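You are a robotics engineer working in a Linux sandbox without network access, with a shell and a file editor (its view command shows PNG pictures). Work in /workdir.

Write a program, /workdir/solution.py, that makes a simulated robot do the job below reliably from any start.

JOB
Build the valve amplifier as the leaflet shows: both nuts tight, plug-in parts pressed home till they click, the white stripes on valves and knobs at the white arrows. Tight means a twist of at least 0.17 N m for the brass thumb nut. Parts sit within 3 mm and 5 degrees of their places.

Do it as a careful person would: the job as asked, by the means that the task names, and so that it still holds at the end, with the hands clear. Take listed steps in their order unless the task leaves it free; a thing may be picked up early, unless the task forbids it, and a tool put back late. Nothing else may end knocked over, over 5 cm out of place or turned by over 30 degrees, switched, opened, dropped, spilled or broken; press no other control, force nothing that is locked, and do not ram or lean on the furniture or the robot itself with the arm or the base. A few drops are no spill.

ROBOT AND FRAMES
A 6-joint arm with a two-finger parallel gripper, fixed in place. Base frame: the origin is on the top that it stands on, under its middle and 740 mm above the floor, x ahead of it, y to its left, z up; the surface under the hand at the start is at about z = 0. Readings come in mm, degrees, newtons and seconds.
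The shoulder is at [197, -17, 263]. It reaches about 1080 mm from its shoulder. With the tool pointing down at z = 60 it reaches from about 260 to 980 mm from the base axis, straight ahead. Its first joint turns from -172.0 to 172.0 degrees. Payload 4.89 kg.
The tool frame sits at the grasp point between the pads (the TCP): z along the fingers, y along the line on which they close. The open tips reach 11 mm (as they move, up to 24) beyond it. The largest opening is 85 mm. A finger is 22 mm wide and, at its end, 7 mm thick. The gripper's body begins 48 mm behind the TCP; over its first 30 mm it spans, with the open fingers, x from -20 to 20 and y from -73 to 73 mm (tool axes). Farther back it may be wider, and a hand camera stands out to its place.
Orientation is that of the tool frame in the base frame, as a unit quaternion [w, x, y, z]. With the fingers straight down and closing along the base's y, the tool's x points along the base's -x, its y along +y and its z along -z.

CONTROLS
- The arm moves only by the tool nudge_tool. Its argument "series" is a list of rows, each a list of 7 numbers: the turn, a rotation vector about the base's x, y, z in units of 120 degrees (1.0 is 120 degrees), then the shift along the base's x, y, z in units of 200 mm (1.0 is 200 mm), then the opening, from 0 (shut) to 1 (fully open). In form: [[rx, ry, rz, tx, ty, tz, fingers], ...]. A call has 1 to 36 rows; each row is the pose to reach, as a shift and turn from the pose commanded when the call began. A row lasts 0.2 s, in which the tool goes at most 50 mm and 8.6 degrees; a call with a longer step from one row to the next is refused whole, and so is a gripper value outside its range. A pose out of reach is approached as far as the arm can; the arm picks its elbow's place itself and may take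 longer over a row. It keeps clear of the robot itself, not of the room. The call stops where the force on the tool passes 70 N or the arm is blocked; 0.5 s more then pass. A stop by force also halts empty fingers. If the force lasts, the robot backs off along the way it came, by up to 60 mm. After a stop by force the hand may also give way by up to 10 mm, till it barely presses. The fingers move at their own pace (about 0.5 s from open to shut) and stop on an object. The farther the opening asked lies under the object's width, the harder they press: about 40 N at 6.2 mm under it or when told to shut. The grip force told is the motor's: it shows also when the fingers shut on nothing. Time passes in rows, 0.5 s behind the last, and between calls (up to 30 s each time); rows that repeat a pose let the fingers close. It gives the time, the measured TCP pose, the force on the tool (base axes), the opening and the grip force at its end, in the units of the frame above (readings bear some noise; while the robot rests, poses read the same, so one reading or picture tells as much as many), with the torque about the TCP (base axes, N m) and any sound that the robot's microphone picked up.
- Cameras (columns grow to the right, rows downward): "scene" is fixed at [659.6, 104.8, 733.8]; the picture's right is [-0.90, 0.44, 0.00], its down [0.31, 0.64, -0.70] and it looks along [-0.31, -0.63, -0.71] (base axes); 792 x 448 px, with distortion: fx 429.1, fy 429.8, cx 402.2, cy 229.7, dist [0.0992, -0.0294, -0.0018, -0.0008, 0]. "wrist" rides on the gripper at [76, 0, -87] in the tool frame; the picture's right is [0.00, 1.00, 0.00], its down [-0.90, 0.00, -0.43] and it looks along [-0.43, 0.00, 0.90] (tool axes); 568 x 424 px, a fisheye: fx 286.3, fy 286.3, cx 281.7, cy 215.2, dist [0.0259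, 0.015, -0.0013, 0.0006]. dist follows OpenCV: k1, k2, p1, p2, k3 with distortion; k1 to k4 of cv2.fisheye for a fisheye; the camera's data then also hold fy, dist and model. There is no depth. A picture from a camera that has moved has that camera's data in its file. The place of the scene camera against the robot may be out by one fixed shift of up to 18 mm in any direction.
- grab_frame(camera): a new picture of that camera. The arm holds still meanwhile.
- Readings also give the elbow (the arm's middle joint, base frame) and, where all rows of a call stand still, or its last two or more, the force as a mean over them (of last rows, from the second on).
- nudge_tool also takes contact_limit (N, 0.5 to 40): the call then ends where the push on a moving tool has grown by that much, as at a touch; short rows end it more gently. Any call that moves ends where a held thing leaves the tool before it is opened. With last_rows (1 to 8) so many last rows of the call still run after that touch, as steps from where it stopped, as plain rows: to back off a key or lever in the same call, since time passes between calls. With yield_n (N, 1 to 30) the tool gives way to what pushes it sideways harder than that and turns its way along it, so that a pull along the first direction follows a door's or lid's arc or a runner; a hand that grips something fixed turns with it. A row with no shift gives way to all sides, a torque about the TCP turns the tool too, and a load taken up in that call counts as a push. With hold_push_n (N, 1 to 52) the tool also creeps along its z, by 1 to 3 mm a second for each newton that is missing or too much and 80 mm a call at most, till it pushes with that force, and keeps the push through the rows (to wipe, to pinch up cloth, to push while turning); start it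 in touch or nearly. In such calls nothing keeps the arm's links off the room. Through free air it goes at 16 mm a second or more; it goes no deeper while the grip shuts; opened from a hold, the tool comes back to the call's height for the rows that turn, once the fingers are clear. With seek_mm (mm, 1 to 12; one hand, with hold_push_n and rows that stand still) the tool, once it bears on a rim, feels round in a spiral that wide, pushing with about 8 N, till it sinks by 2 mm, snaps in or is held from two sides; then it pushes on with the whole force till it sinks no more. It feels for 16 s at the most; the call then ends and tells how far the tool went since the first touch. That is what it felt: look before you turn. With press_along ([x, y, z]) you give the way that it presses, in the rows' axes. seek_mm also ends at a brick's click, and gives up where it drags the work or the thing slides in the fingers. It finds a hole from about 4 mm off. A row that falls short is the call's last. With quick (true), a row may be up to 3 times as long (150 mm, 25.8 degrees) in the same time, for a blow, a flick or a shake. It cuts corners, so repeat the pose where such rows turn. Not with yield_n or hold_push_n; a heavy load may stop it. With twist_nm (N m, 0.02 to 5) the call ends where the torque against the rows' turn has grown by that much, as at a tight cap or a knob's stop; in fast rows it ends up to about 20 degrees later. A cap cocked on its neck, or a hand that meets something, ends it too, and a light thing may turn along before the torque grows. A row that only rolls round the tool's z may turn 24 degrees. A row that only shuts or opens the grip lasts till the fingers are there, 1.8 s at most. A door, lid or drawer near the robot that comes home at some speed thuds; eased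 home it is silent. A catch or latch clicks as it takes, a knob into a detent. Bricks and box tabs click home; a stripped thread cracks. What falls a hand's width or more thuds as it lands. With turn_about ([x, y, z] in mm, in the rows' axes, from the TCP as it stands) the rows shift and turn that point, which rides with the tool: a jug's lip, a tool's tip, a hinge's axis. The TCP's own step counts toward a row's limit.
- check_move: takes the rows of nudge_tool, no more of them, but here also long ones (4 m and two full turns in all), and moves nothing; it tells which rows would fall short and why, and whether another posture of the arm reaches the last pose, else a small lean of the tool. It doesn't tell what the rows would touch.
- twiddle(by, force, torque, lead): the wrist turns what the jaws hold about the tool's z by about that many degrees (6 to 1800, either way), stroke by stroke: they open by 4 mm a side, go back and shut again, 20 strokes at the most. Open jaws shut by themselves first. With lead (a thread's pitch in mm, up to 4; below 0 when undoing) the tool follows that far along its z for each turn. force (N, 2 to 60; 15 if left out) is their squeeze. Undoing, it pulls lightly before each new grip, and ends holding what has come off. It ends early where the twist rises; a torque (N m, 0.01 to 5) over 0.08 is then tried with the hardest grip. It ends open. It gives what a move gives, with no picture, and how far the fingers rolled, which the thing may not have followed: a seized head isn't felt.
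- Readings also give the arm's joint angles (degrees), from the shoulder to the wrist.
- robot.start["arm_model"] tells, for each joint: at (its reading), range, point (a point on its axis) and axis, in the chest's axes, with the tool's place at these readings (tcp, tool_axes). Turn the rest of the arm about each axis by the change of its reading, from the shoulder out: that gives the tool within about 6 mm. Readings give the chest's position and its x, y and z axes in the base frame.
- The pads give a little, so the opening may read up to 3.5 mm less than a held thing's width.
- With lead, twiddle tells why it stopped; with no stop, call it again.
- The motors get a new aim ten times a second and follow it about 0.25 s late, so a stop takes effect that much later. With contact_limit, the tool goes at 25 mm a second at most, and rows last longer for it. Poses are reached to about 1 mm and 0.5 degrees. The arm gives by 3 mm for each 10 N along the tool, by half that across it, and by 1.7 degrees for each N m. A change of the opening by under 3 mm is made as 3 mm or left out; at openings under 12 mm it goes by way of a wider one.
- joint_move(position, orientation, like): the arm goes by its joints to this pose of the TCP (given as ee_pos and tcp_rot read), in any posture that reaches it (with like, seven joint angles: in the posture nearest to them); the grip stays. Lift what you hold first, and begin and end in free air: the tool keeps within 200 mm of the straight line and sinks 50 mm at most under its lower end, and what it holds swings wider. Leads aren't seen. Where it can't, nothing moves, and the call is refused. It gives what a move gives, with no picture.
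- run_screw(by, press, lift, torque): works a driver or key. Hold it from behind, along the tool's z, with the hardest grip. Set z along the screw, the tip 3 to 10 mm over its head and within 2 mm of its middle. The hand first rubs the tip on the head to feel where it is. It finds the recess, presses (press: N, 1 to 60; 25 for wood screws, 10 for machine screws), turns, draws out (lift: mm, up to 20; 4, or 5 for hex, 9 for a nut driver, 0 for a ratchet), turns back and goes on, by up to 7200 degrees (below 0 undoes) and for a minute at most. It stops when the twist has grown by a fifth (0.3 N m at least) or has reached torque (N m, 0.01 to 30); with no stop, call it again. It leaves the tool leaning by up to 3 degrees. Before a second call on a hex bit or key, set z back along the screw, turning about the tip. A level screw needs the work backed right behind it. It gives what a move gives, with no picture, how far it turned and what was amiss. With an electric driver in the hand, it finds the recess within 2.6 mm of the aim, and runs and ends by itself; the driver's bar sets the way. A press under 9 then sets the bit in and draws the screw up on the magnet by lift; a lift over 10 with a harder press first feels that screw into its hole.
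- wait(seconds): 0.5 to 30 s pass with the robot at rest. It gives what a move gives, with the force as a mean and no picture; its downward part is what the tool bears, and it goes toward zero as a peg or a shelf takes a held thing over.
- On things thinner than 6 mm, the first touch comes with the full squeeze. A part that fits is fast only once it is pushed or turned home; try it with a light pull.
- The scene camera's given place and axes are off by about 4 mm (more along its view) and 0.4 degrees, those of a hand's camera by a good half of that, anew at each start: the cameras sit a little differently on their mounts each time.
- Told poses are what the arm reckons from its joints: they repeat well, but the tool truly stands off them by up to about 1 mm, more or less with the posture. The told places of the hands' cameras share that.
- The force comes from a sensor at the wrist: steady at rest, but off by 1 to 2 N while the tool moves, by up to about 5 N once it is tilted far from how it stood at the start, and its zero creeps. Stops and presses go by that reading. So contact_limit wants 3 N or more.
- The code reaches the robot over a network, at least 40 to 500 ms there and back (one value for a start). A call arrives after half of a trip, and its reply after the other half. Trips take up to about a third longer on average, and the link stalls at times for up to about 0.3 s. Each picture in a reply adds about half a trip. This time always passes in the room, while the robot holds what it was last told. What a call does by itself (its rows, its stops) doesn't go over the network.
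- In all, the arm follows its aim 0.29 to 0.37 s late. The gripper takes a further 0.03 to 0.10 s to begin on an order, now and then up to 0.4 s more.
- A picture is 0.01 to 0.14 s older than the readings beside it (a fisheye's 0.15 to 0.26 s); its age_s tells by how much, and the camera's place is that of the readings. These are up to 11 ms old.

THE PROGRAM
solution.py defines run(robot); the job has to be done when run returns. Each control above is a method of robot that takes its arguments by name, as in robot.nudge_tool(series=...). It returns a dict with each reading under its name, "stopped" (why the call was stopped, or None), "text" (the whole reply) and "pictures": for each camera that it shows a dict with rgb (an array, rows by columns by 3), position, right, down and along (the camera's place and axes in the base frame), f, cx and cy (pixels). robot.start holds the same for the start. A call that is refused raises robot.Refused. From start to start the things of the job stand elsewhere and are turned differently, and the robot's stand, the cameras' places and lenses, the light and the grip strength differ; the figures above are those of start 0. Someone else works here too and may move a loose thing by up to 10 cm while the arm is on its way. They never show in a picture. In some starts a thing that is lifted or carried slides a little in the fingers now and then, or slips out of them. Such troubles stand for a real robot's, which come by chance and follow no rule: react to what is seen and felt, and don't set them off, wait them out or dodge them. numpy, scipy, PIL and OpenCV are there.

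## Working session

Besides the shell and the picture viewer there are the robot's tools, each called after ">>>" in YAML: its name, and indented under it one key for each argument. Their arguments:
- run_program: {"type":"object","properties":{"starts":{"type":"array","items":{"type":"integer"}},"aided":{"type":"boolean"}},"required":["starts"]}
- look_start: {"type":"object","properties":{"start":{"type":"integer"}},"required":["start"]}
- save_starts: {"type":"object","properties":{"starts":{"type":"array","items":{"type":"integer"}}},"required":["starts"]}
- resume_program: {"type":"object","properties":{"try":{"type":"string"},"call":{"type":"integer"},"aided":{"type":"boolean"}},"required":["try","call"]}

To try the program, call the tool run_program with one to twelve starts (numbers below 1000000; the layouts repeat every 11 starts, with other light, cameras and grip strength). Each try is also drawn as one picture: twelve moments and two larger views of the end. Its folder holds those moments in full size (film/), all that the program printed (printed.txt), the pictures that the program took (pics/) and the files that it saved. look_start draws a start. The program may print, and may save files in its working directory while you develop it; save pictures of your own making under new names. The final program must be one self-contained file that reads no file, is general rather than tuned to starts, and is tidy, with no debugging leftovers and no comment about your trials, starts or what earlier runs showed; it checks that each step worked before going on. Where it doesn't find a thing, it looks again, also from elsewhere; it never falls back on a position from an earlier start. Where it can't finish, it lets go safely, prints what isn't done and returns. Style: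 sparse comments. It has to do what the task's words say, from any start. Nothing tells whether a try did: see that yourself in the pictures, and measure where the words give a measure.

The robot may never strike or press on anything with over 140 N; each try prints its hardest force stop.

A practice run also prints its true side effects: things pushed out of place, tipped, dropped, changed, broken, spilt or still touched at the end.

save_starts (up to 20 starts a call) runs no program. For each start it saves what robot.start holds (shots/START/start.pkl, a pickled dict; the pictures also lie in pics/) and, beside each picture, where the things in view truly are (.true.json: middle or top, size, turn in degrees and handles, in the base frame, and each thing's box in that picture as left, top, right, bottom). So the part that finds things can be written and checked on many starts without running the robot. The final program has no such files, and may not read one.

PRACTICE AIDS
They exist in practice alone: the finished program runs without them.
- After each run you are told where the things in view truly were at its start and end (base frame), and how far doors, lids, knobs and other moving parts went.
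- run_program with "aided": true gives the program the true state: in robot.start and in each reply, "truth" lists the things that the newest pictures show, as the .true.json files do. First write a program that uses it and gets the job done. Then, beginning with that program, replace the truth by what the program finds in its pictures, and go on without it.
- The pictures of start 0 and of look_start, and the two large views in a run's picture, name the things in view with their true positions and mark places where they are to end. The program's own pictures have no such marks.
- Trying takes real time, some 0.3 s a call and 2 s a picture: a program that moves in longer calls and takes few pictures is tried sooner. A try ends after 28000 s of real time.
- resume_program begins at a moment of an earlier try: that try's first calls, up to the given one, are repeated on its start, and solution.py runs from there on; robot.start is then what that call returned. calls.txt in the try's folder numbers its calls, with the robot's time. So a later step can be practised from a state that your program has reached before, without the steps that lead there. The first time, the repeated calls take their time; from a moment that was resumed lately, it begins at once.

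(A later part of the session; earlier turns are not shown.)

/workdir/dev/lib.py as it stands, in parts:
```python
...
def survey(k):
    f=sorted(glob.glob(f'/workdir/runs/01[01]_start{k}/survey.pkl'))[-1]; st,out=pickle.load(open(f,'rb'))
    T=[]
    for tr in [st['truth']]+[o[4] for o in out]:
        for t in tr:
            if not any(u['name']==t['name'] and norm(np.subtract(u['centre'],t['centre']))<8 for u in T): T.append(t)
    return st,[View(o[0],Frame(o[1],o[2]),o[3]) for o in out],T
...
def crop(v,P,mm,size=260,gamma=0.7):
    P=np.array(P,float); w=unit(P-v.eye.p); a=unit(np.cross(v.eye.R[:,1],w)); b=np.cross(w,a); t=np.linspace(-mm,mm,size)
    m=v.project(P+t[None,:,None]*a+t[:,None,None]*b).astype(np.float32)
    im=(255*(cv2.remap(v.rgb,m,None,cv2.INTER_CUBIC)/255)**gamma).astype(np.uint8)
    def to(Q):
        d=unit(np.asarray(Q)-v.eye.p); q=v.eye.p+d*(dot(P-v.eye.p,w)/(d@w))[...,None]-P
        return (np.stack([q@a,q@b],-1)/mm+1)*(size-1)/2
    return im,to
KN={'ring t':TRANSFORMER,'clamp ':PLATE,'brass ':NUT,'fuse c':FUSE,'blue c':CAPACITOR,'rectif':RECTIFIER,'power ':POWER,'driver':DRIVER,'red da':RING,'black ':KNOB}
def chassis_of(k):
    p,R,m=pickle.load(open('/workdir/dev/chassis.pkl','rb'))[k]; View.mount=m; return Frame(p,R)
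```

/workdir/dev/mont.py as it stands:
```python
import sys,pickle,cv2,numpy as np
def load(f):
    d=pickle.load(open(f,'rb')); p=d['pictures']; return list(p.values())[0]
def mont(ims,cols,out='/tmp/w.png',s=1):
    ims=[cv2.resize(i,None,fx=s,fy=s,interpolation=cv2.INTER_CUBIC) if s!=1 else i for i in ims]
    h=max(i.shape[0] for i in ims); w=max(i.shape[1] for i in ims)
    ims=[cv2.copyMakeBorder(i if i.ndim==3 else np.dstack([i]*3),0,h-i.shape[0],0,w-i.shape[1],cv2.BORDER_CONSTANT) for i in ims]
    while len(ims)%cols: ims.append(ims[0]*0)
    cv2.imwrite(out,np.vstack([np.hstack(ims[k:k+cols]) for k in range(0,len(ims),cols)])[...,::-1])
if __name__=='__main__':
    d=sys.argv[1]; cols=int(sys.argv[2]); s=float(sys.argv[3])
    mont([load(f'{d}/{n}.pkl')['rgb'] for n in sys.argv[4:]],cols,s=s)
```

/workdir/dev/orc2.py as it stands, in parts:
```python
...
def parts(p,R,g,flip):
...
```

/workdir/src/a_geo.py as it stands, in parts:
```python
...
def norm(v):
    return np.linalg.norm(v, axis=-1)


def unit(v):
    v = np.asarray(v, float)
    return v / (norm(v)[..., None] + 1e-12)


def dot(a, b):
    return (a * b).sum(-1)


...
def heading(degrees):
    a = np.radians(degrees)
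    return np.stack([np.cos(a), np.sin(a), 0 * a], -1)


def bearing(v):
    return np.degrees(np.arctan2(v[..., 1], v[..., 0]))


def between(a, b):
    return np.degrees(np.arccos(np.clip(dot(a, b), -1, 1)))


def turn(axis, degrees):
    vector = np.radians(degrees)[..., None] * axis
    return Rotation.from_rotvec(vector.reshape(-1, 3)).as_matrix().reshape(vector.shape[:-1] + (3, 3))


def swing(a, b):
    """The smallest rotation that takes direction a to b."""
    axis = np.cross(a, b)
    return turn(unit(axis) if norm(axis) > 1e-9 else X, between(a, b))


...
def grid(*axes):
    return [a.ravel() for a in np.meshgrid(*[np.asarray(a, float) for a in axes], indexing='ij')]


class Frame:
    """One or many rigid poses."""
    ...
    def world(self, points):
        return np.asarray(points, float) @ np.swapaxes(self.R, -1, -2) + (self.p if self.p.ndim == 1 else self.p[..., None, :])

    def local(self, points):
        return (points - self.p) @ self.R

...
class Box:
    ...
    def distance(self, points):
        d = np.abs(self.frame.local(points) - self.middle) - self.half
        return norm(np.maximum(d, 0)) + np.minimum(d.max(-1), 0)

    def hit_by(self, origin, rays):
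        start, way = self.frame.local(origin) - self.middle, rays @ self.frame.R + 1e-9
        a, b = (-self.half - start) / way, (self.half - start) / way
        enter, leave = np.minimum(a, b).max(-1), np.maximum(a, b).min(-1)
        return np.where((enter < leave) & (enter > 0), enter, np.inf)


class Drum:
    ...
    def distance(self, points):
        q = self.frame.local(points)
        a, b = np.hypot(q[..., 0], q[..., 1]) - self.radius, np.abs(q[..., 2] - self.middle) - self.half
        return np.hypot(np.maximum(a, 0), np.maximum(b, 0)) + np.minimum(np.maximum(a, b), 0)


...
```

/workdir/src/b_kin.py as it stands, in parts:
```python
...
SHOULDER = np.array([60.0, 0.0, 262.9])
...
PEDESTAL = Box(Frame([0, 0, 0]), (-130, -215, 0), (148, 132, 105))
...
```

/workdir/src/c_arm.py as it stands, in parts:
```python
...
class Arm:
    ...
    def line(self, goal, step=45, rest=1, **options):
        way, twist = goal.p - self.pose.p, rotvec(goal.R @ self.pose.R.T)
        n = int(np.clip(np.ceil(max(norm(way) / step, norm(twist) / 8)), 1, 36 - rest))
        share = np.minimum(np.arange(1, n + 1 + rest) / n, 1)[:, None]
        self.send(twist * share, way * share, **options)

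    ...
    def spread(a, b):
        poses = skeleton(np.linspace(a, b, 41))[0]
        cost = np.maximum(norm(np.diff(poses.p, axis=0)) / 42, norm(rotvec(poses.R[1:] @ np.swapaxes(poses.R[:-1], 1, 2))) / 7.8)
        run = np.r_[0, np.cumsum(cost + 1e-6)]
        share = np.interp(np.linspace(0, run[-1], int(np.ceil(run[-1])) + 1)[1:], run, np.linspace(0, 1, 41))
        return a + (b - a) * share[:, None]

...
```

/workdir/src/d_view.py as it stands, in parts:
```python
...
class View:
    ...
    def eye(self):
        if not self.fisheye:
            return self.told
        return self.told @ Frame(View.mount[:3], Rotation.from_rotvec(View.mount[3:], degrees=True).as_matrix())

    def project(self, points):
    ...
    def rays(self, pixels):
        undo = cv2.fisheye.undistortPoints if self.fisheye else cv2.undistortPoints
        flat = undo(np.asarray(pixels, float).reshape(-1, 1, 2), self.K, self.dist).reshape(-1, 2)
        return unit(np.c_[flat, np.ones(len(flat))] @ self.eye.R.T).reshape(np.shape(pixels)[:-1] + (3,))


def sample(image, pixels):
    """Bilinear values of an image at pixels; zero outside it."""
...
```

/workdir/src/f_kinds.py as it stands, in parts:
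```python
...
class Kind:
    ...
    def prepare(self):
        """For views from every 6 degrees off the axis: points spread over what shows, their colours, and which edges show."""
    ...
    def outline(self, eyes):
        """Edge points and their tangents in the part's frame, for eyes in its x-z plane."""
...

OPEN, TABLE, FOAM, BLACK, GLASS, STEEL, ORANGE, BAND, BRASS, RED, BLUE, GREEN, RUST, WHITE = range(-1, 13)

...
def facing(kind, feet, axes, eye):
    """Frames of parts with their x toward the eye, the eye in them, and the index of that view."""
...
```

```bash
cd /workdir; cat > src/g_colour.py <<'E'
# ---------------------------------------------------------------- colours

# Against the table, in logarithms: brightness and its spread; red and blue over green, with their spread along and
# across that hue; local contrast and its spread.
PAINTS = {
    TABLE: (-0.06, 0.10, 0.001, -0.005, 0.020, 0.012, -3.8, 0.7),
    SHADE: (-0.35, 0.20, 0.001, -0.008, 0.025, 0.014, -3.3, 0.8),
    FOAM: (-0.75, 0.17, -0.068, 0.150, 0.025, 0.014, -3.5, 0.6),
    BLACK: (-1.35, 0.42, -0.030, 0.085, 0.060, 0.025, -1.7, 0.9),
    GLASS: (-0.68, 0.25, -0.040, 0.055, 0.040, 0.018, -2.1, 0.5),
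    STEEL: (-0.45, 0.32, -0.045, 0.045, 0.060, 0.025, -2.4, 0.8),
    ORANGE: (-0.90, 0.28, 0.490, -0.490, 0.170, 0.050, -2.6, 1.2),
    BAND: (-0.70, 0.25, 0.170, -0.440, 0.170, 0.090, -2.2, 0.9),
    BRASS: (-0.72, 0.35, 0.170, -0.700, 0.270, 0.050, -2.0, 0.9),
    RED: (-0.75, 0.30, 0.580, 0.000, 0.210, 0.040, -1.6, 0.9),
    BLUE: (-0.85, 0.30, -0.120, 0.320, 0.150, 0.040, -2.1, 0.9),
    GREEN: (-0.75, 0.28, -0.450, -0.240, 0.180, 0.040, -1.9, 0.9),
    RUST: (-0.90, 0.35, 0.380, -0.170, 0.190, 0.070, -1.9, 0.9),
    WHITE: (0.00, 0.22, -0.030, 0.090, 0.060, 0.025, -2.2, 1.2),
}


def tones(view):
    logs = np.log(cv2.GaussianBlur(view.image, (0, 0), 0.8) + 10)
    level = logs.mean(-1)
    contrast = np.sqrt(np.maximum(cv2.GaussianBlur(level ** 2, (0, 0), 1.5) - cv2.GaussianBlur(level, (0, 0), 1.5) ** 2, 0))
    return np.dstack([level, logs[..., 0] - logs[..., 1], logs[..., 2] - logs[..., 1], np.log(contrast + 0.01)])


def likeness(tone, paint):
    """Log-likelihood that these tones show that paint."""
    level, level_spread, red, blue, along, across, contrast, contrast_spread = PAINTS[paint]
    u, v = unit([red, blue]).tolist()
    a, b = tone[..., 1] - red, tone[..., 2] - blue
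    far = (((tone[..., 0] - level) / level_spread) ** 2 + ((a * u + b * v) / along) ** 2 + ((b * u - a * v) / across) ** 2
           + ((tone[..., 3] - contrast) / contrast_spread) ** 2)
    return -4.5 * np.log1p(far / 5) - float(np.log(level_spread * along * across * contrast_spread))


E
sed -i 's/^OPEN, TABLE, FOAM, BLACK/OPEN, TABLE, SHADE, FOAM, BLACK/; s/range(-1, 13)/range(-1, 14)/' src/f_kinds.py
cat > src/h_bench.py <<'E'
# ---------------------------------------------------------------- what stays on the table

FOAM_SIZE = np.array([95.0, 59.0, 20.0])
NESTS = np.array([(x, y, 20) for x in (-70, 0, 70) for y in (-34, 34)], float)
CELL = 4.0


def chassis_box(chassis):
    return Box(chassis, (-157, -98, 0), (158, 93, 62))


def mean_over(views, images, points, blocks=()):
    """The mean of what the views show at these points, and how many of them see each."""
    total = seen = 0
    for view, image in zip(views, images):
        pixels = view.project(points)
        clear = sample(view.free, pixels)
        for block in blocks:
            clear = clear * (block.hit_by(view.eye.p, unit(points - view.eye.p)) > norm(points - view.eye.p))
        total, seen = total + sample(image, pixels) * clear, seen + clear
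    return total / np.maximum(seen, 0.5), seen


def table_tone(chassis, views):
    x, y = grid(np.arange(-400, 401, 15), np.arange(-400, 401, 15))
    points = chassis.world(np.c_[x, y, 0 * x][(np.abs(x) > 200) | (np.abs(y) > 140)])
    found = np.concatenate([sample(tones(view), view.project(points))[sample(view.free, view.project(points)) > 0.99] for view in views])
    return np.float32([*np.median(found[found[:, 0] > np.median(found[:, 0])], 0)[:3], 0])


def find_leaflet(chassis, views):
    """The leaflet leans 30 degrees back; it is found by the print on it, matched between pairs of views."""
    sift = cv2.SIFT_create(1500)
    marks = []
    for view in views:
        grey = cv2.resize(cv2.cvtColor(view.rgb, cv2.COLOR_RGB2GRAY), None, fx=1.5, fy=1.5)
        keys, notes = sift.detectAndCompute(grey, cv2.resize(np.uint8(view.free), grey.shape[::-1]))
        if len(keys) > 10:
            marks.append((view.eye.p, view.rays((np.array([key.pt for key in keys]) + 0.5) / 1.5 - 0.5), notes))
    points = [np.zeros((0, 3))]
    for i, (a, rays_a, notes_a) in enumerate(marks):
        for b, rays_b, notes_b in marks[:i]:
            pairs = [(m.queryIdx, m.trainIdx) for m, n in cv2.BFMatcher().knnMatch(notes_a, notes_b, 2) if m.distance < 0.8 * n.distance]
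            if pairs:
                u, v = rays_a[np.array(pairs)[:, 0]], rays_b[np.array(pairs)[:, 1]]
                n = np.cross(u, v)
                ahead = dot(np.cross(b - a, v), n) / (dot(n, n) + 1e-9)
                good = (np.abs(unit(n) @ (b - a)) < 2.5) & (norm(n) > 0.12) & (ahead > 50) & (ahead < 800)
                points.append((a + u * ahead[:, None])[good])
    points = np.concatenate(points)
    points = points[(points[:, 2] > 12) & (points[:, 2] < 280) & (chassis_box(chassis).distance(points) > 45) & (PEDESTAL.distance(points) > 30)]
    best = (11, None)
    for yaw in np.arange(0, 360, 1.0):
        depth = points @ heading(yaw) + points[:, 2] * np.tan(np.radians(30))
        near = np.abs(depth[:, None] - depth[::max(1, len(depth) // 200)]) < 3
        if len(depth) and near.sum(0).max() > best[0]:
            on = near[:, near.sum(0).argmax()]
            best = (on.sum(), Frame(heading(yaw) * np.median(depth[on]), turn(Z, yaw) @ turn(Y, -30.0)), points[on])
    if best[1] is None:
        return None
    sheet = best[1]
    across = np.sort(sheet.local(best[2])[:, 1])
    middle = across[np.argmax(np.searchsorted(across, across + 400) - np.arange(len(across)))]
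    across = across[(across >= middle) & (across <= middle + 400)]
    return sheet, across[0], across[-1], best[0]


E
cat > /tmp/t.py <<'E'
exec(open('/workdir/dev/lib.py').read())
ims=[]
for k in range(11):
    st,V,T=survey(k); F=chassis_of(k); t0=time.time(); ref=table_tone(F,V); L=find_leaflet(F,V); print(k,ref,L and (L[0].p,bearing(L[0].R[:,0]),round(L[1]),round(L[2]),L[3]),round(time.time()-t0,1))
    t=np.arange(-760,760,4.); P=F.p+np.stack([*np.meshgrid(t,-t),0*t[None]+0*t[:,None]],-1)
    To=[tones(v)-ref for v in V]
    isp=lambda to,ps:np.float32(np.max([likeness(to,p) for p in ps],0)>np.maximum(np.max([likeness(to,p) for p in PAINTS if p not in ps],0),3))
    B=[chassis_box(F),PEDESTAL]
    tb,n=mean_over(V,[isp(to,[TABLE,SHADE]) for to in To],P,B); fo,_=mean_over(V,[isp(to,[FOAM]) for to in To],P+20*Z,B)
    im=np.uint8(np.dstack([fo*255,tb*255,np.minimum(n,8)*20]))
    if L:
        c=L[0].world([[0,L[1],0],[0,L[2],0],[0,L[2],300],[0,L[1],300]])-F.p; cv2.polylines(im,[np.int32(np.c_[c[:,0]+760,760-c[:,1]]/4)],True,(255,255,255))
    ims.append(im)
mont(ims,4)
E
python3 /tmp/t.py
```

```text
0 [ 5.28  0.08 -0.17  0.  ] (array([ 73.4 , -11.63,   0.  ]), np.float64(-9.000000000000014), -811, -412, np.int64(2432)) 2.8
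1 [ 5.42  0.03 -0.14  0.  ] (array([-49.87, -11.51,  -0.  ]), np.float64(13.0), -640, -241, np.int64(2693)) 2.7
2 [ 5.23  0.08 -0.2   0.  ] (array([-2.29, 26.12,  0.  ]), np.float64(95.0), -643, -244, np.int64(844)) 1.8
3 [ 5.4   0.05 -0.17  0.  ] (array([ 75.07, -18.72,   0.  ]), np.float64(-14.000000000000007), -717, -318, np.int64(1628)) 3.1
4 [ 5.34  0.04 -0.12  0.  ] (array([ 84.38, -27.42,   0.  ]), np.float64(-18.000000000000014), -673, -275, np.int64(1415)) 2.3
5 [ 5.32  0.07 -0.18  0.  ] (array([64.99,  0.  ,  0.  ]), np.float64(0.0), -815, -415, np.int64(2601)) 2.4
6 [ 5.37  0.04 -0.12  0.  ] (array([-70.65,  -7.43,  -0.  ]), np.float64(6.000000000000001), -787, -388, np.int64(2346)) 2.1
7 [ 5.09  0.09 -0.18  0.  ] (array([ 95.25, -54.99,   0.  ]), np.float64(-30.00000000000003), 246, 645, np.int64(1064)) 2.4
8 [ 5.1   0.02 -0.08  0.  ] (array([95.86, -5.02,  0.  ]), np.float64(-3.000000000000032), -822, -422, np.int64(955)) 1.9
9 [ 5.22  0.04 -0.16  0.  ] (array([12.32,  0.86,  0.  ]), np.float64(4.0), -740, -340, np.int64(2117)) 2.7
10 [ 5.39  0.   -0.12  0.  ] (array([-49.48,  -6.95,  -0.  ]), np.float64(8.0), -734, -335, np.int64(2332)) 2.3
```

View /tmp/w.png

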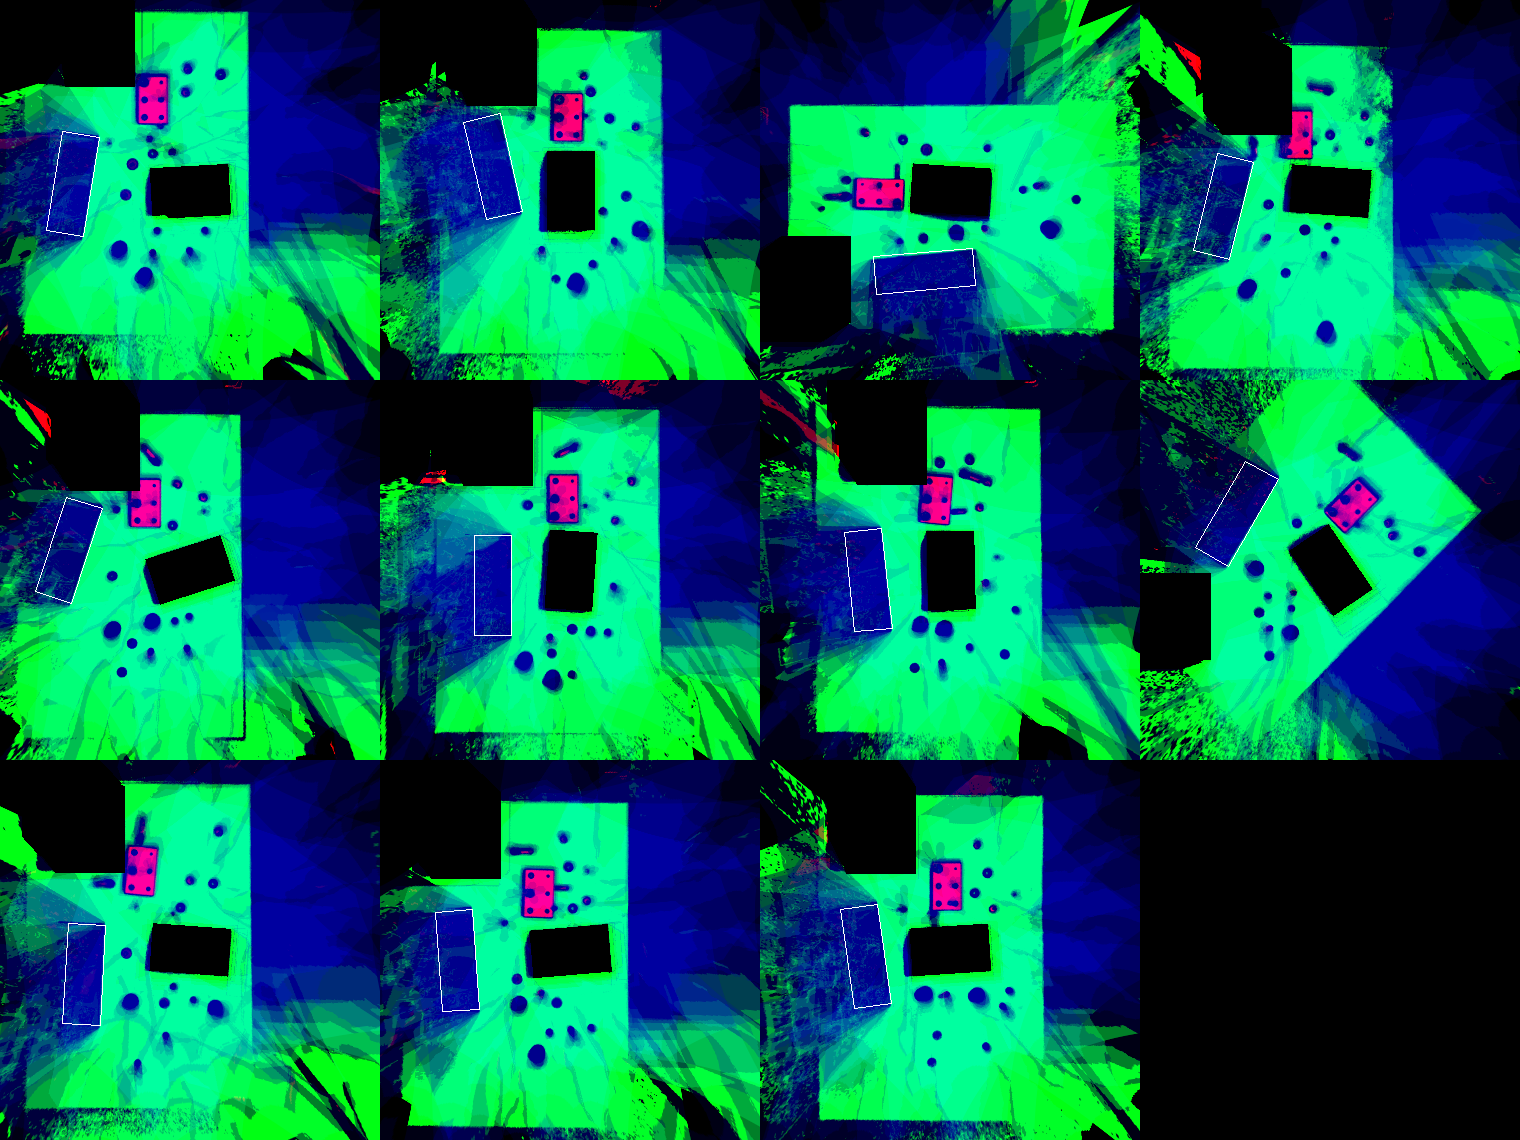

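```bash
cd /workdir; cat > /tmp/t.py <<'E'
exec(open('/workdir/dev/lib.py').read())
ims=[]
for k,c,yaw in ((2,(264,304),178),(9,(299,-271),88),(10,(271,-265),90),(5,(271,-265),90)):
    st,V,T=survey(k); F=chassis_of(k); G=Frame([*c,0],turn(Z,yaw)); t=np.arange(-120,120,0.6); P=G.world(np.stack([*np.meshgrid(t,-t),20+0*t[None]+0*t[:,None]],-1))
    S=np.array([np.where((sample(v.free,v.project(P))>0.99)[...,None],sample(v.image,v.project(P)),np.nan) for v in V]); im=np.uint8(np.nanmedian(S,0))
    for g in range(-100,101,10):
        a=int((g+120)/0.6); cv2.line(im,(a,195),(a,205 if g else 400),(255,0,0)); cv2.line(im,(195,a),(205 if g else 400,a),(255,0,0))
    ims.append(im)
    s=open('/workdir/src/h_bench.py').read().replace('400)','440)').replace('+ 400','+ 440'); exec(s); L=find_leaflet(F,V); print(L[2]-L[1])
mont(ims,4)
E
python3 /tmp/t.py
```

```text
398.855363877433
409.20383262059005
406.51530810731003
415.3521744538477
```

View /tmp/w.png

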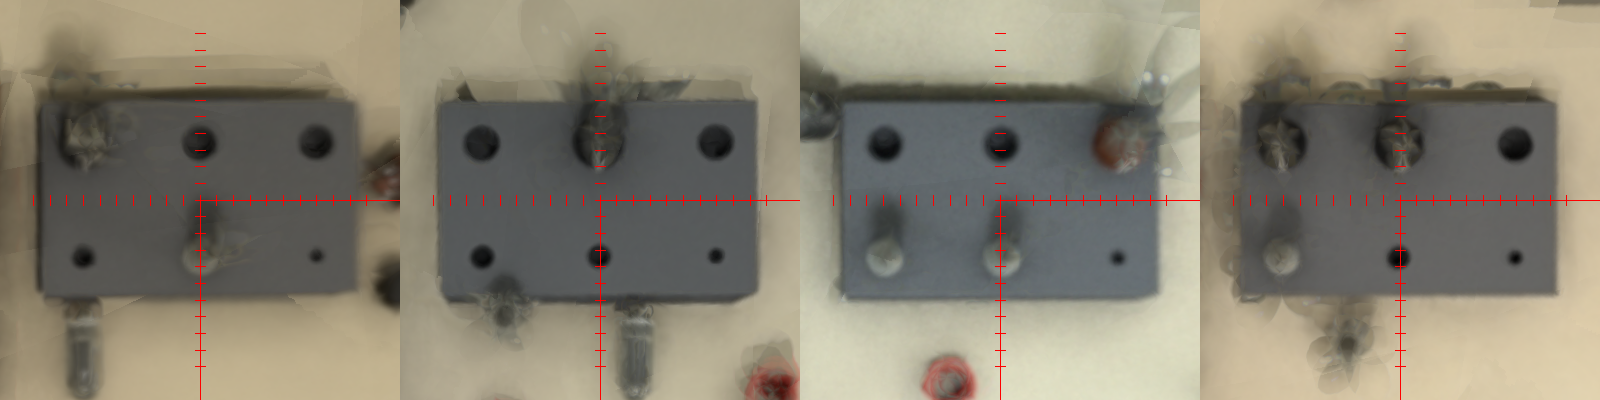

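```bash
cd /workdir; python3 - <<'E'
s=open('src/h_bench.py').read()
a=s.index("    sheet = best[1]\n")
s=s[:a]+'''    _, sheet, points = best
    across = np.sort(sheet.local(points)[:, 1])
    first = across[np.argmax(np.searchsorted(across, across + 415) - np.arange(len(across)))]
    last = across[across <= first + 415][-1]
    return Box(sheet, (-30, min(first, last - 415) - 6, 0), (2, max(last, first + 415) + 6, 304))


def find_foam(share, seen, corner):
    """The foam block, from a map of where its top shows."""
    inside = np.where(seen > 0.5, share - 0.35, 0.05).astype(np.float32)
    spot = np.stack(np.meshgrid(*[np.arange(-31, 32) * CELL] * 2), -1)
    best = (0.25 * FOAM_SIZE[0] * FOAM_SIZE[1] * 4 / CELL ** 2, None)
    for yaw in np.arange(0, 180, 1.0):
        q = np.abs(spot @ turn(Z, yaw)[:2, :2])
        match = cv2.filter2D(inside, -1, np.clip((FOAM_SIZE[:2] - 3 - q).min(-1) / CELL + 0.5, 0, 1).astype(np.float32))
        if match.max() > best[0]:
            row, col = np.unravel_index(match.argmax(), match.shape)
            a, b = match[row, col - 1:col + 2], match[row - 1:row + 2, col]
            nudge = [(m[0] - m[-1]) / (2 * (m[0] + m[-1] - 2 * m.max()) - 1e-6) if len(m) == 3 else 0 for m in (a, b)]
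            best = (match.max(), Frame(corner + CELL * np.r_[col + nudge[0], row + nudge[1], 0], turn(Z, yaw)))
    return best[1]


class Bench:
    """What is known of the table and the things on it."""

    def __init__(self, chassis, views):
        self.chassis, self.parts, self.foam = chassis, [], None
        self.tone, self.leaflet = table_tone(chassis, views), find_leaflet(chassis, views)
        self.corner = chassis.p - [880, 880, 0]
        ticks = np.arange(0, 1760, CELL)
        self.cells = self.corner + np.stack([*np.meshgrid(ticks, ticks), np.zeros((len(ticks),) * 2)], -1)
        paints = [np.argmax([likeness(tone, paint) for paint in PAINTS] + [np.full(tone.shape[:2], 3.0)], 0)
                  for tone in (tones(view) - self.tone for view in views)]
        share, seen = mean_over(views, [np.float32(paint == FOAM) for paint in paints], self.cells + 20 * Z, self.blocks())
        self.foam = find_foam(share * (self.in_reach(self.cells) & (seen > 1.5)), seen, self.corner)
        share, _ = mean_over(views, [np.float32(paint <= SHADE) for paint in paints], self.cells, self.blocks())
        table = np.uint8((share > 0.5) | np.any([block.distance(self.cells + 5 * Z) < 0 for block in self.blocks()], 0))
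        table = cv2.morphologyEx(table, cv2.MORPH_OPEN, np.ones((3, 3), np.uint8))
        table = cv2.morphologyEx(table, cv2.MORPH_CLOSE, cv2.getStructuringElement(cv2.MORPH_ELLIPSE, (35, 35)))
        labels = cv2.connectedComponents(table)[1]
        self.margin = cv2.distanceTransform(np.uint8(labels == labels[len(ticks) // 2, len(ticks) // 2]), cv2.DIST_L2, 5) * CELL

    @staticmethod
    def in_reach(points):
        return norm(points[..., :2] - SHOULDER[:2]) < 1150

    def inland(self, points):
        """How far these points lie from the table's edge."""
        return sample(self.margin, (points - self.corner)[..., :2] / CELL)

    def foam_box(self):
        return Box(self.foam, FOAM_SIZE * [-1, -1, 0], FOAM_SIZE)

    def blocks(self):
        return [chassis_box(self.chassis), PEDESTAL] + [self.leaflet] * bool(self.leaflet) + ([self.foam_box()] if self.foam else [])


'''
s=s.replace("[95.0, 59.0, 20.0]","[95.0, 58.5, 20.0]")
open('src/h_bench.py','w').write(s)
E
cat > src/i_find.py <<'E'
# ---------------------------------------------------------------- finding parts

class Part:
    def __init__(self, kind, foot, axis=Z, score=0.0):
        self.kind, self.foot, self.axis, self.score = kind, np.array(foot, float), np.array(axis, float), score
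        self.stripe, self.seat = None, None

    @property
    def middle(self):
        return self.foot + self.axis * self.kind.length / 2

    @property
    def frame(self):
        return Frame(self.foot, swing(Z, self.axis))

    def solids(self):
        kind = self.kind
        return [Drum(self.frame, r, low, kind.length if i == len(kind.drums) - 1 else high) for i, (r, low, high, _) in enumerate(kind.drums)]


class Sight:
    """A view weighed against what should lie behind the parts in it."""

    def __init__(self, view, bench):
        self.view, self.eye, self.tone, self.odds = view, view.eye.p, tones(view) - bench.tone, {}
        self.logs = np.log(view.smooth + 25)
        rows, cols = view.free.shape
        rays = view.rays(np.stack(np.meshgrid(np.arange(0.5, cols, 2), np.arange(0.5, rows, 2)), -1))
        to_table = np.where(rays[..., 2] < -0.05, -self.eye[2] / np.minimum(rays[..., 2], -0.05), 9000)
        hits = np.array([to_table] + [block.hit_by(self.eye, rays) for block in bench.blocks()])
        points = self.eye + rays * hits.min(0)[..., None]
        table = (hits.argmin(0) == 0) & (bench.inland(points) > 0)
        foam = np.zeros_like(table)
        if bench.foam:
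            holes = norm(points[..., None, :] - bench.foam.world(NESTS)).min(-1) < 12
            foam = (hits.argmin(0) == len(hits) - 1) & (points[..., 2] > 19.9) & ~holes

        def full(image):
            return cv2.resize(np.float32(image), (cols, rows), interpolation=cv2.INTER_NEAREST)

        self.depth = cv2.dilate(full(hits.min(0)), None)
        like = {paint: likeness(self.tone, paint) for paint in (TABLE, SHADE, FOAM, BLACK, GLASS, STEEL, RUST, WHITE)}
        table, foam = [cv2.erode(full(mask), np.ones((7, 7))) > 0 for mask in (table, foam)]
        self.ground = np.where(table, np.maximum(like[TABLE], like[SHADE]), np.where(foam, like[FOAM], np.max(list(like.values()), 0)))
        self.open = view.free

    def favours(self, paint):
        if paint not in self.odds:
            self.odds[paint] = np.clip(likeness(self.tone, paint) - np.maximum(self.ground, 2.5), -3, 4).astype(np.float32)
        return self.odds[paint]

    def claim(self, parts):
        """Leaves out what these parts cover."""
        self.open = self.view.free.copy()
        ring = heading(np.arange(0, 360, 30.0))
        for part in parts:
            for solid in part.solids():
                rims = [(solid.radius + 1) * ring + (solid.middle + end * solid.half) * Z for end in (-1, 1)]
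                points = solid.frame.world(np.concatenate(rims))
                if (self.view.eye.local(points)[:, 2] > 10).all():
                    cv2.fillConvexPoly(self.open, cv2.convexHull(np.int32(np.round(self.view.project(points)))), 0)

    def shows(self, points, pixels):
        return sample(self.open, pixels) * (norm(points - self.eye) < sample(self.depth, pixels) + 6)


def match(kind, feet, axes, sights, samples=96, edges=True):
    """How well parts at these poses explain the colours and the edges in the pictures."""
    sums = np.zeros((4, len(feet)))
    middles = feet + axes * kind.length / 2
    for sight in sights:
        view = sight.view
        centre = view.project(middles)
        i = np.nonzero((np.abs(centre - view.K[:2, 2]) < view.K[:2, 2] + 15).all(-1))[0]
        if not len(i):
            continue
        weight = np.minimum(300 / norm(middles[i] - sight.eye), 1.5) ** 2
        frames, eyes, index = facing(kind, feet[i], axes[i], sight.eye)
        if samples:
            points, paints = frames.world(kind.skin[0][index, :samples]), kind.skin[1][index, :samples]
            pixels = view.project(points)
            shown = sight.shows(points, pixels)
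            odds = sum((paints == paint) * sample(sight.favours(paint), pixels) for paint in np.unique(paints))
            sums[:2, i] += weight * [(odds * shown).mean(1), shown.mean(1)]
        if edges:
            points, tangents, _ = kind.outline(eyes)
            points, ahead = frames.world(points), frames.world(points + 0.1 * tangents)
            pixels = view.project(points)
            shown = sight.shows(points, pixels) * kind.shown[index] / kind.shown[index].sum(1, keepdims=True)
            along = 0.8 * unit(view.project(ahead) - pixels)
            across, lengthwise = [norm(sample(sight.logs, pixels + d) - sample(sight.logs, pixels - d)) for d in (along[..., ::-1] * [1, -1], along)]
            sums[2:, i] += weight * [(np.log((across + 0.06) / (0.7 * lengthwise + 0.06)) * shown).sum(1), shown.sum(1)]
    return sums[0] / (sums[1] + 0.15), sums[2] / (sums[3] + 0.15)


def climb(rate, starts, spreads, rounds, tries):
    """Random hill climbing from several starts at once; `rate` scores rows of parameters."""
    rng, best = np.random.default_rng(0), np.array(starts, float)
    for k in range(rounds):
        steps = rng.standard_normal((len(best), tries // 2, best.shape[1])) * spreads * 0.72 ** k
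        trials = best[:, None] + np.concatenate([steps, -steps, 0 * steps[:, :1]], 1)
        scores = rate(trials.reshape(-1, best.shape[1])).reshape(len(best), -1)
        order = np.argsort(-scores, 1)[:, :3]
        best = np.einsum('k,nkd->nd', [0.6, 0.25, 0.15], np.take_along_axis(trials, order[..., None], 1))
    return best, rate(best)


def refine(parts, sights, spread, free, rounds=8):
    """Fits parts of one kind to the pictures: sliding them level, or with all their freedom."""
    kind = parts[0].kind

    def posed(rows):
        axes = unit(rows[:, 3:] / kind.length * 2)
        return rows[:, :3] - axes * kind.length / 2, axes

    def rate(rows):
        colour, edge = match(kind, *posed(rows), sights, 48)
        return colour + 3 * edge

    spreads = spread * (np.array([1, 1, 1, 1.2, 1.2, 1.2]) if free else np.array([1, 1, 0, 0, 0, 0]))
    rows, scores = climb(rate, [np.r_[part.middle, part.axis * kind.length / 2] for part in parts], spreads, rounds, 36 if free else 14)
    return [Part(kind, foot, axis, score) for foot, axis, score in zip(*posed(rows), scores)]


def rests(kind, bench, toppled):
    """The ways in which a part may rest: tilt, height of its middle, and the cells where it may."""
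    cells, half = bench.cells, kind.length / 2
    over_chassis = chassis_box(bench.chassis).distance(cells + 30 * Z) < 0
    foam = bench.foam_box().distance(cells + 10 * Z) if bench.foam else np.full(cells.shape[:2], 999)
    table = (bench.margin > 0) & ~over_chassis & (foam > 0) & bench.in_reach(cells)
    ways = [(0, half, table), (0, half + 20, foam < 0)]
    if toppled:
        ways += [(90, kind.radius - 1, table), (90, kind.radius + 19, foam < 0)]
        if kind.length > 2 * kind.radius:
            near = (foam < 50) | (chassis_box(bench.chassis).distance(cells + 30 * Z) < 50) & ~over_chassis
            ways += [(t, half * np.cos(np.radians(t)) + 0.6 * kind.radius * np.sin(np.radians(t)), near) for t in (45, 70)]
    return ways


def search(kind, bench, sights, near=None, within=0, toppled=False, keep=6):
    """The likeliest poses of a part of that kind, best first."""
    if kind.skin is None:
        kind.prepare()
    paints = [drum[3] for drum in kind.drums if drum[3] != OPEN] + [paint for _, paint in kind.face if paint == STEEL]
    hints = [np.float32(np.max([sight.favours(paint) for paint in paints], 0) > 0.3) * sight.open for sight in sights]
    area = np.ones(bench.margin.shape, bool) if near is None else norm(bench.cells[..., :2] - near[:2]) < within
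    middles, axes = [], []
    if kind.nest and bench.foam:
        middles.append(bench.foam.world(NESTS) + (kind.nest - 20 + kind.length / 2) * Z)
        middles[0] = middles[0][np.ones(6, bool) if near is None else norm(middles[0][:, :2] - near[:2]) < within]
        axes.append(np.tile(Z, (len(middles[0]), 1)))
    for tilt, height, allowed in rests(kind, bench, toppled):
        share, allowed = np.zeros(area.shape, np.float32), allowed & area
        if allowed.any():
            share[allowed] = mean_over([sight.view for sight in sights], hints, bench.cells[allowed] + height * Z)[0]
        if kind is RING:
            share = cv2.dilate(share, np.ones((7, 7)))
        spots = bench.cells[allowed & (share > max(0.3 if tilt == 0 else 0.45, np.sort(share.ravel())[-900]))] + height * Z
        ways = turn(Z, np.arange(0, 360, 15.0) if tilt else np.zeros(1)) @ turn(Y, float(tilt)) @ Z
        middles.append(np.repeat(spots, len(ways), 0))
        axes.append(np.tile(ways, (len(spots), 1)))
    middles, axes = np.concatenate(middles), np.concatenate(axes)
    for samples, count in ((10, 1500), (48, 1500)):
        if not len(middles):
            return []
        scores = match(kind, middles - axes * kind.length / 2, axes, sights, samples, edges=samples > 10)
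        order = np.argsort(-scores[0] - 1.5 * scores[1] - 0.3 * (axes[:, 2] > 0.99))[:count]
        middles, axes = middles[order], axes[order]
    seeds = []
    for middle, axis in zip(middles, axes):
        if len(seeds) < keep and all(norm(middle - seed.middle) > 20 or axis @ seed.axis < 0.6 for seed in seeds):
            seeds.append(Part(kind, middle - axis * kind.length / 2, axis))
    found = []
    for free in (False, True):
        group = [seed for seed in seeds if (seed.axis[2] < 0.99) == free]
        found += refine(group, sights, 3, free) if group else []
    return sorted(found, key=lambda part: -part.score + 0.4 * (part.axis[2] < 0.99))


def take_stock(bench, sights, kinds):
    """Adds the parts of these kinds that the bench still lacks."""
    for kind in kinds:
        for _ in range(len(kind.seats) - sum(part.kind is kind for part in bench.parts)):
            for sight in sights:
                sight.claim(bench.parts)
            found = search(kind, bench, sights, toppled=kind.domed)
            if not found or found[0].score < 1.0:
                break
            bench.parts.append(found[0])
            print(kind.name, found[0].middle.round(1), found[0].axis.round(2), [round(f.score, 1) for f in found[:4]], np.round(match(kind, found[0].foot[None], found[0].axis[None], sights), 2).ravel()) if DEBUG else None


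BY_PLAINNESS = [TRANSFORMER, CAPACITOR, FUSE, NUT, RING, RECTIFIER, POWER, KNOB, DRIVER, PLATE]
DEBUG = False

E
cat > /tmp/t.py <<'E'
exec(open('/workdir/dev/lib.py').read())
DEBUG=len(sys.argv)==2
for k in map(int,sys.argv[1:]):
    st,V,T=survey(k); F=chassis_of(k); t0=time.time(); B=Bench(F,V); t1=time.time(); S=[Sight(v,B) for v in V]; t2=time.time()
    take_stock(B,S,BY_PLAINNESS); print('L',k,len(B.parts),B.foam.p,bearing(B.foam.R[:,0]),np.round([t1-t0,t2-t1,time.time()-t2],1)); o=[]
    for p in B.parts:
        c=[t for t in T if KN.get(t['name'][:6]) is p.kind]; t=min(c,key=lambda t:norm(p.middle-t['centre'])) if c else None
        o.append(f"{p.kind.name[:4]}:{p.score:.1f}/"+(f"{norm(p.middle-t['centre']):.0f}" if t and norm(p.middle-t['centre'])<15 else f"{p.middle.round()}")+(f"t{between(p.axis,Z):.0f}" if p.axis[2]<.99 else ''))
    print(*o); pickle.dump([(p.kind.name,p.foot,p.axis) for p in B.parts],open(f'/tmp/parts{k}.pkl','wb'))
E
python3 /tmp/t.py 3
```

```text
ring transformer [ 284.7 -987.5   14. ] [0. 0. 1.] [np.float64(4.9), np.float64(4.6), np.float64(3.1), np.float64(3.1)] [1.15 1.21]
ring transformer [ -20.8 -820.3   14. ] [0. 0. 1.] [np.float64(4.6), np.float64(3.0), np.float64(2.6), np.float64(2.4)] [0.54 1.37]
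capacitor [  50.4 -625.3   22.5] [0. 0. 1.] [np.float64(5.1), np.float64(5.0), np.float64(2.4), np.float64(2.1)] [1.55 1.18]
capacitor [ 276.7 -694.6   22.5] [0. 0. 1.] [np.float64(5.0), np.float64(2.4), np.float64(2.1), np.float64(1.6)] [1.02 1.3 ]
fuse carrier [ 327.1 -276.    14. ] [0. 0. 1.] [np.float64(6.1), np.float64(-0.4), np.float64(-0.6), np.float64(-0.7)] [1.64 1.5 ]
thumb nut [ 321.8 -634.     7. ] [0. 0. 1.] [np.float64(5.1), np.float64(5.0)] [0.81 1.42]
thumb nut [ 293.4 -578.5    7. ] [0. 0. 1.] [np.float64(5.0)] [0.58 1.48]
damper ring [  57.5 -493.4    6. ] [0. 0. 1.] [np.float64(6.6), np.float64(6.4), np.float64(3.0), np.float64(0.0)] [2.09 1.5 ]
damper ring [ 302.5 -215.8    6. ] [0. 0. 1.] [np.float64(6.4), np.float64(3.3), np.float64(0.0), np.float64(0.0)] [1.76 1.56]
rectifier [268.7 -37.6  15.8] [-0.98  0.22  0.  ] [np.float64(5.4), np.float64(3.0), np.float64(2.9), np.float64(2.4)] [2.46 1.01]
power valve [   1.  -272.9   14.4] [ 0.06 -1.    0.01] [np.float64(4.3), np.float64(3.2), np.float64(2.7), np.float64(2.5)] [1.78 0.83]
power valve [ 114.5 -264.6   21.8] [ 0.15 -0.92  0.37] [np.float64(2.6), np.float64(1.9), np.float64(1.5), np.float64(1.2)] [0.31 0.7 ]
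knob [ 438.  -140.2    9. ] [0. 0. 1.] [np.float64(6.7), np.float64(6.4), np.float64(2.4), np.float64(1.7)] [1.48 1.73]
knob [ 455.7 -242.8    9. ] [0. 0. 1.] [np.float64(6.5), np.float64(2.4), np.float64(1.7), np.float64(1.6)] [1.39 1.69]
driver valve [ 205.9 -215.7   48.5] [0. 0. 1.] [np.float64(2.6), np.float64(2.8), np.float64(2.3), np.float64(2.2)] [0.73 0.61]
driver valve [ 123.8 -766.7    2.7] [-0.65 -0.39 -0.66] [np.float64(2.9), np.float64(2.3), np.float64(2.2), np.float64(2.1)] [1.21 0.55]
clamp plate [ 199.8 -594.5    5.5] [0. 0. 1.] [np.float64(5.3), np.float64(0.2), np.float64(-0.1), np.float64(-0.2)] [1.49 1.26]
L 3 17 [ 175.42 -213.76    0.  ] 89.00000000000001 [ 7.6  0.9 14. ]
ring:4.9/4 ring:4.6/4 capa:5.1/1 capa:5.0/1 fuse:6.1/[ 327. -276.   14.] thum:5.1/1 thum:5.0/1 damp:6.6/2 damp:6.4/1 rect:5.4/[269. -38.  16.]t90 powe:4.3/1t90 powe:2.6/[ 115. -265.   22.]t68 knob:6.7/[ 438. -140.    9.] knob:6.5/1 driv:2.6/7 driv:2.9/[ 124. -767.    3.]t131 clam:5.3/1
```

```bash
cd /workdir; cat > /tmp/t2.py <<'E'
exec(open('/workdir/dev/lib.py').read())
ims=[]
for k,c in ((3,(150,-250,30)),(10,(250,-330,30))):
    st,V,T=survey(k); F=chassis_of(k); B=Bench(F,V); c=np.array(c,float)
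    V=[v for v in V if sample(v.free,v.project(c))>0.9]; V.sort(key=lambda v:norm(v.eye.p-c)); a=[];b=[]
    for v in V[:5]:
        s=Sight(v,B); a.append(crop(v,c,130,320,0.8)[0]); g=s.favours(GLASS); v.rgb=np.uint8(np.dstack([np.clip(s.favours(BLACK)*60,0,255),np.clip(g*60,0,255),np.clip(-g*60,0,255)])); b.append(crop(v,c,130,320,1)[0])
    ims+=a+b
mont(ims,5)
E
python3 /tmp/t2.py
```

```text
(no output)
```

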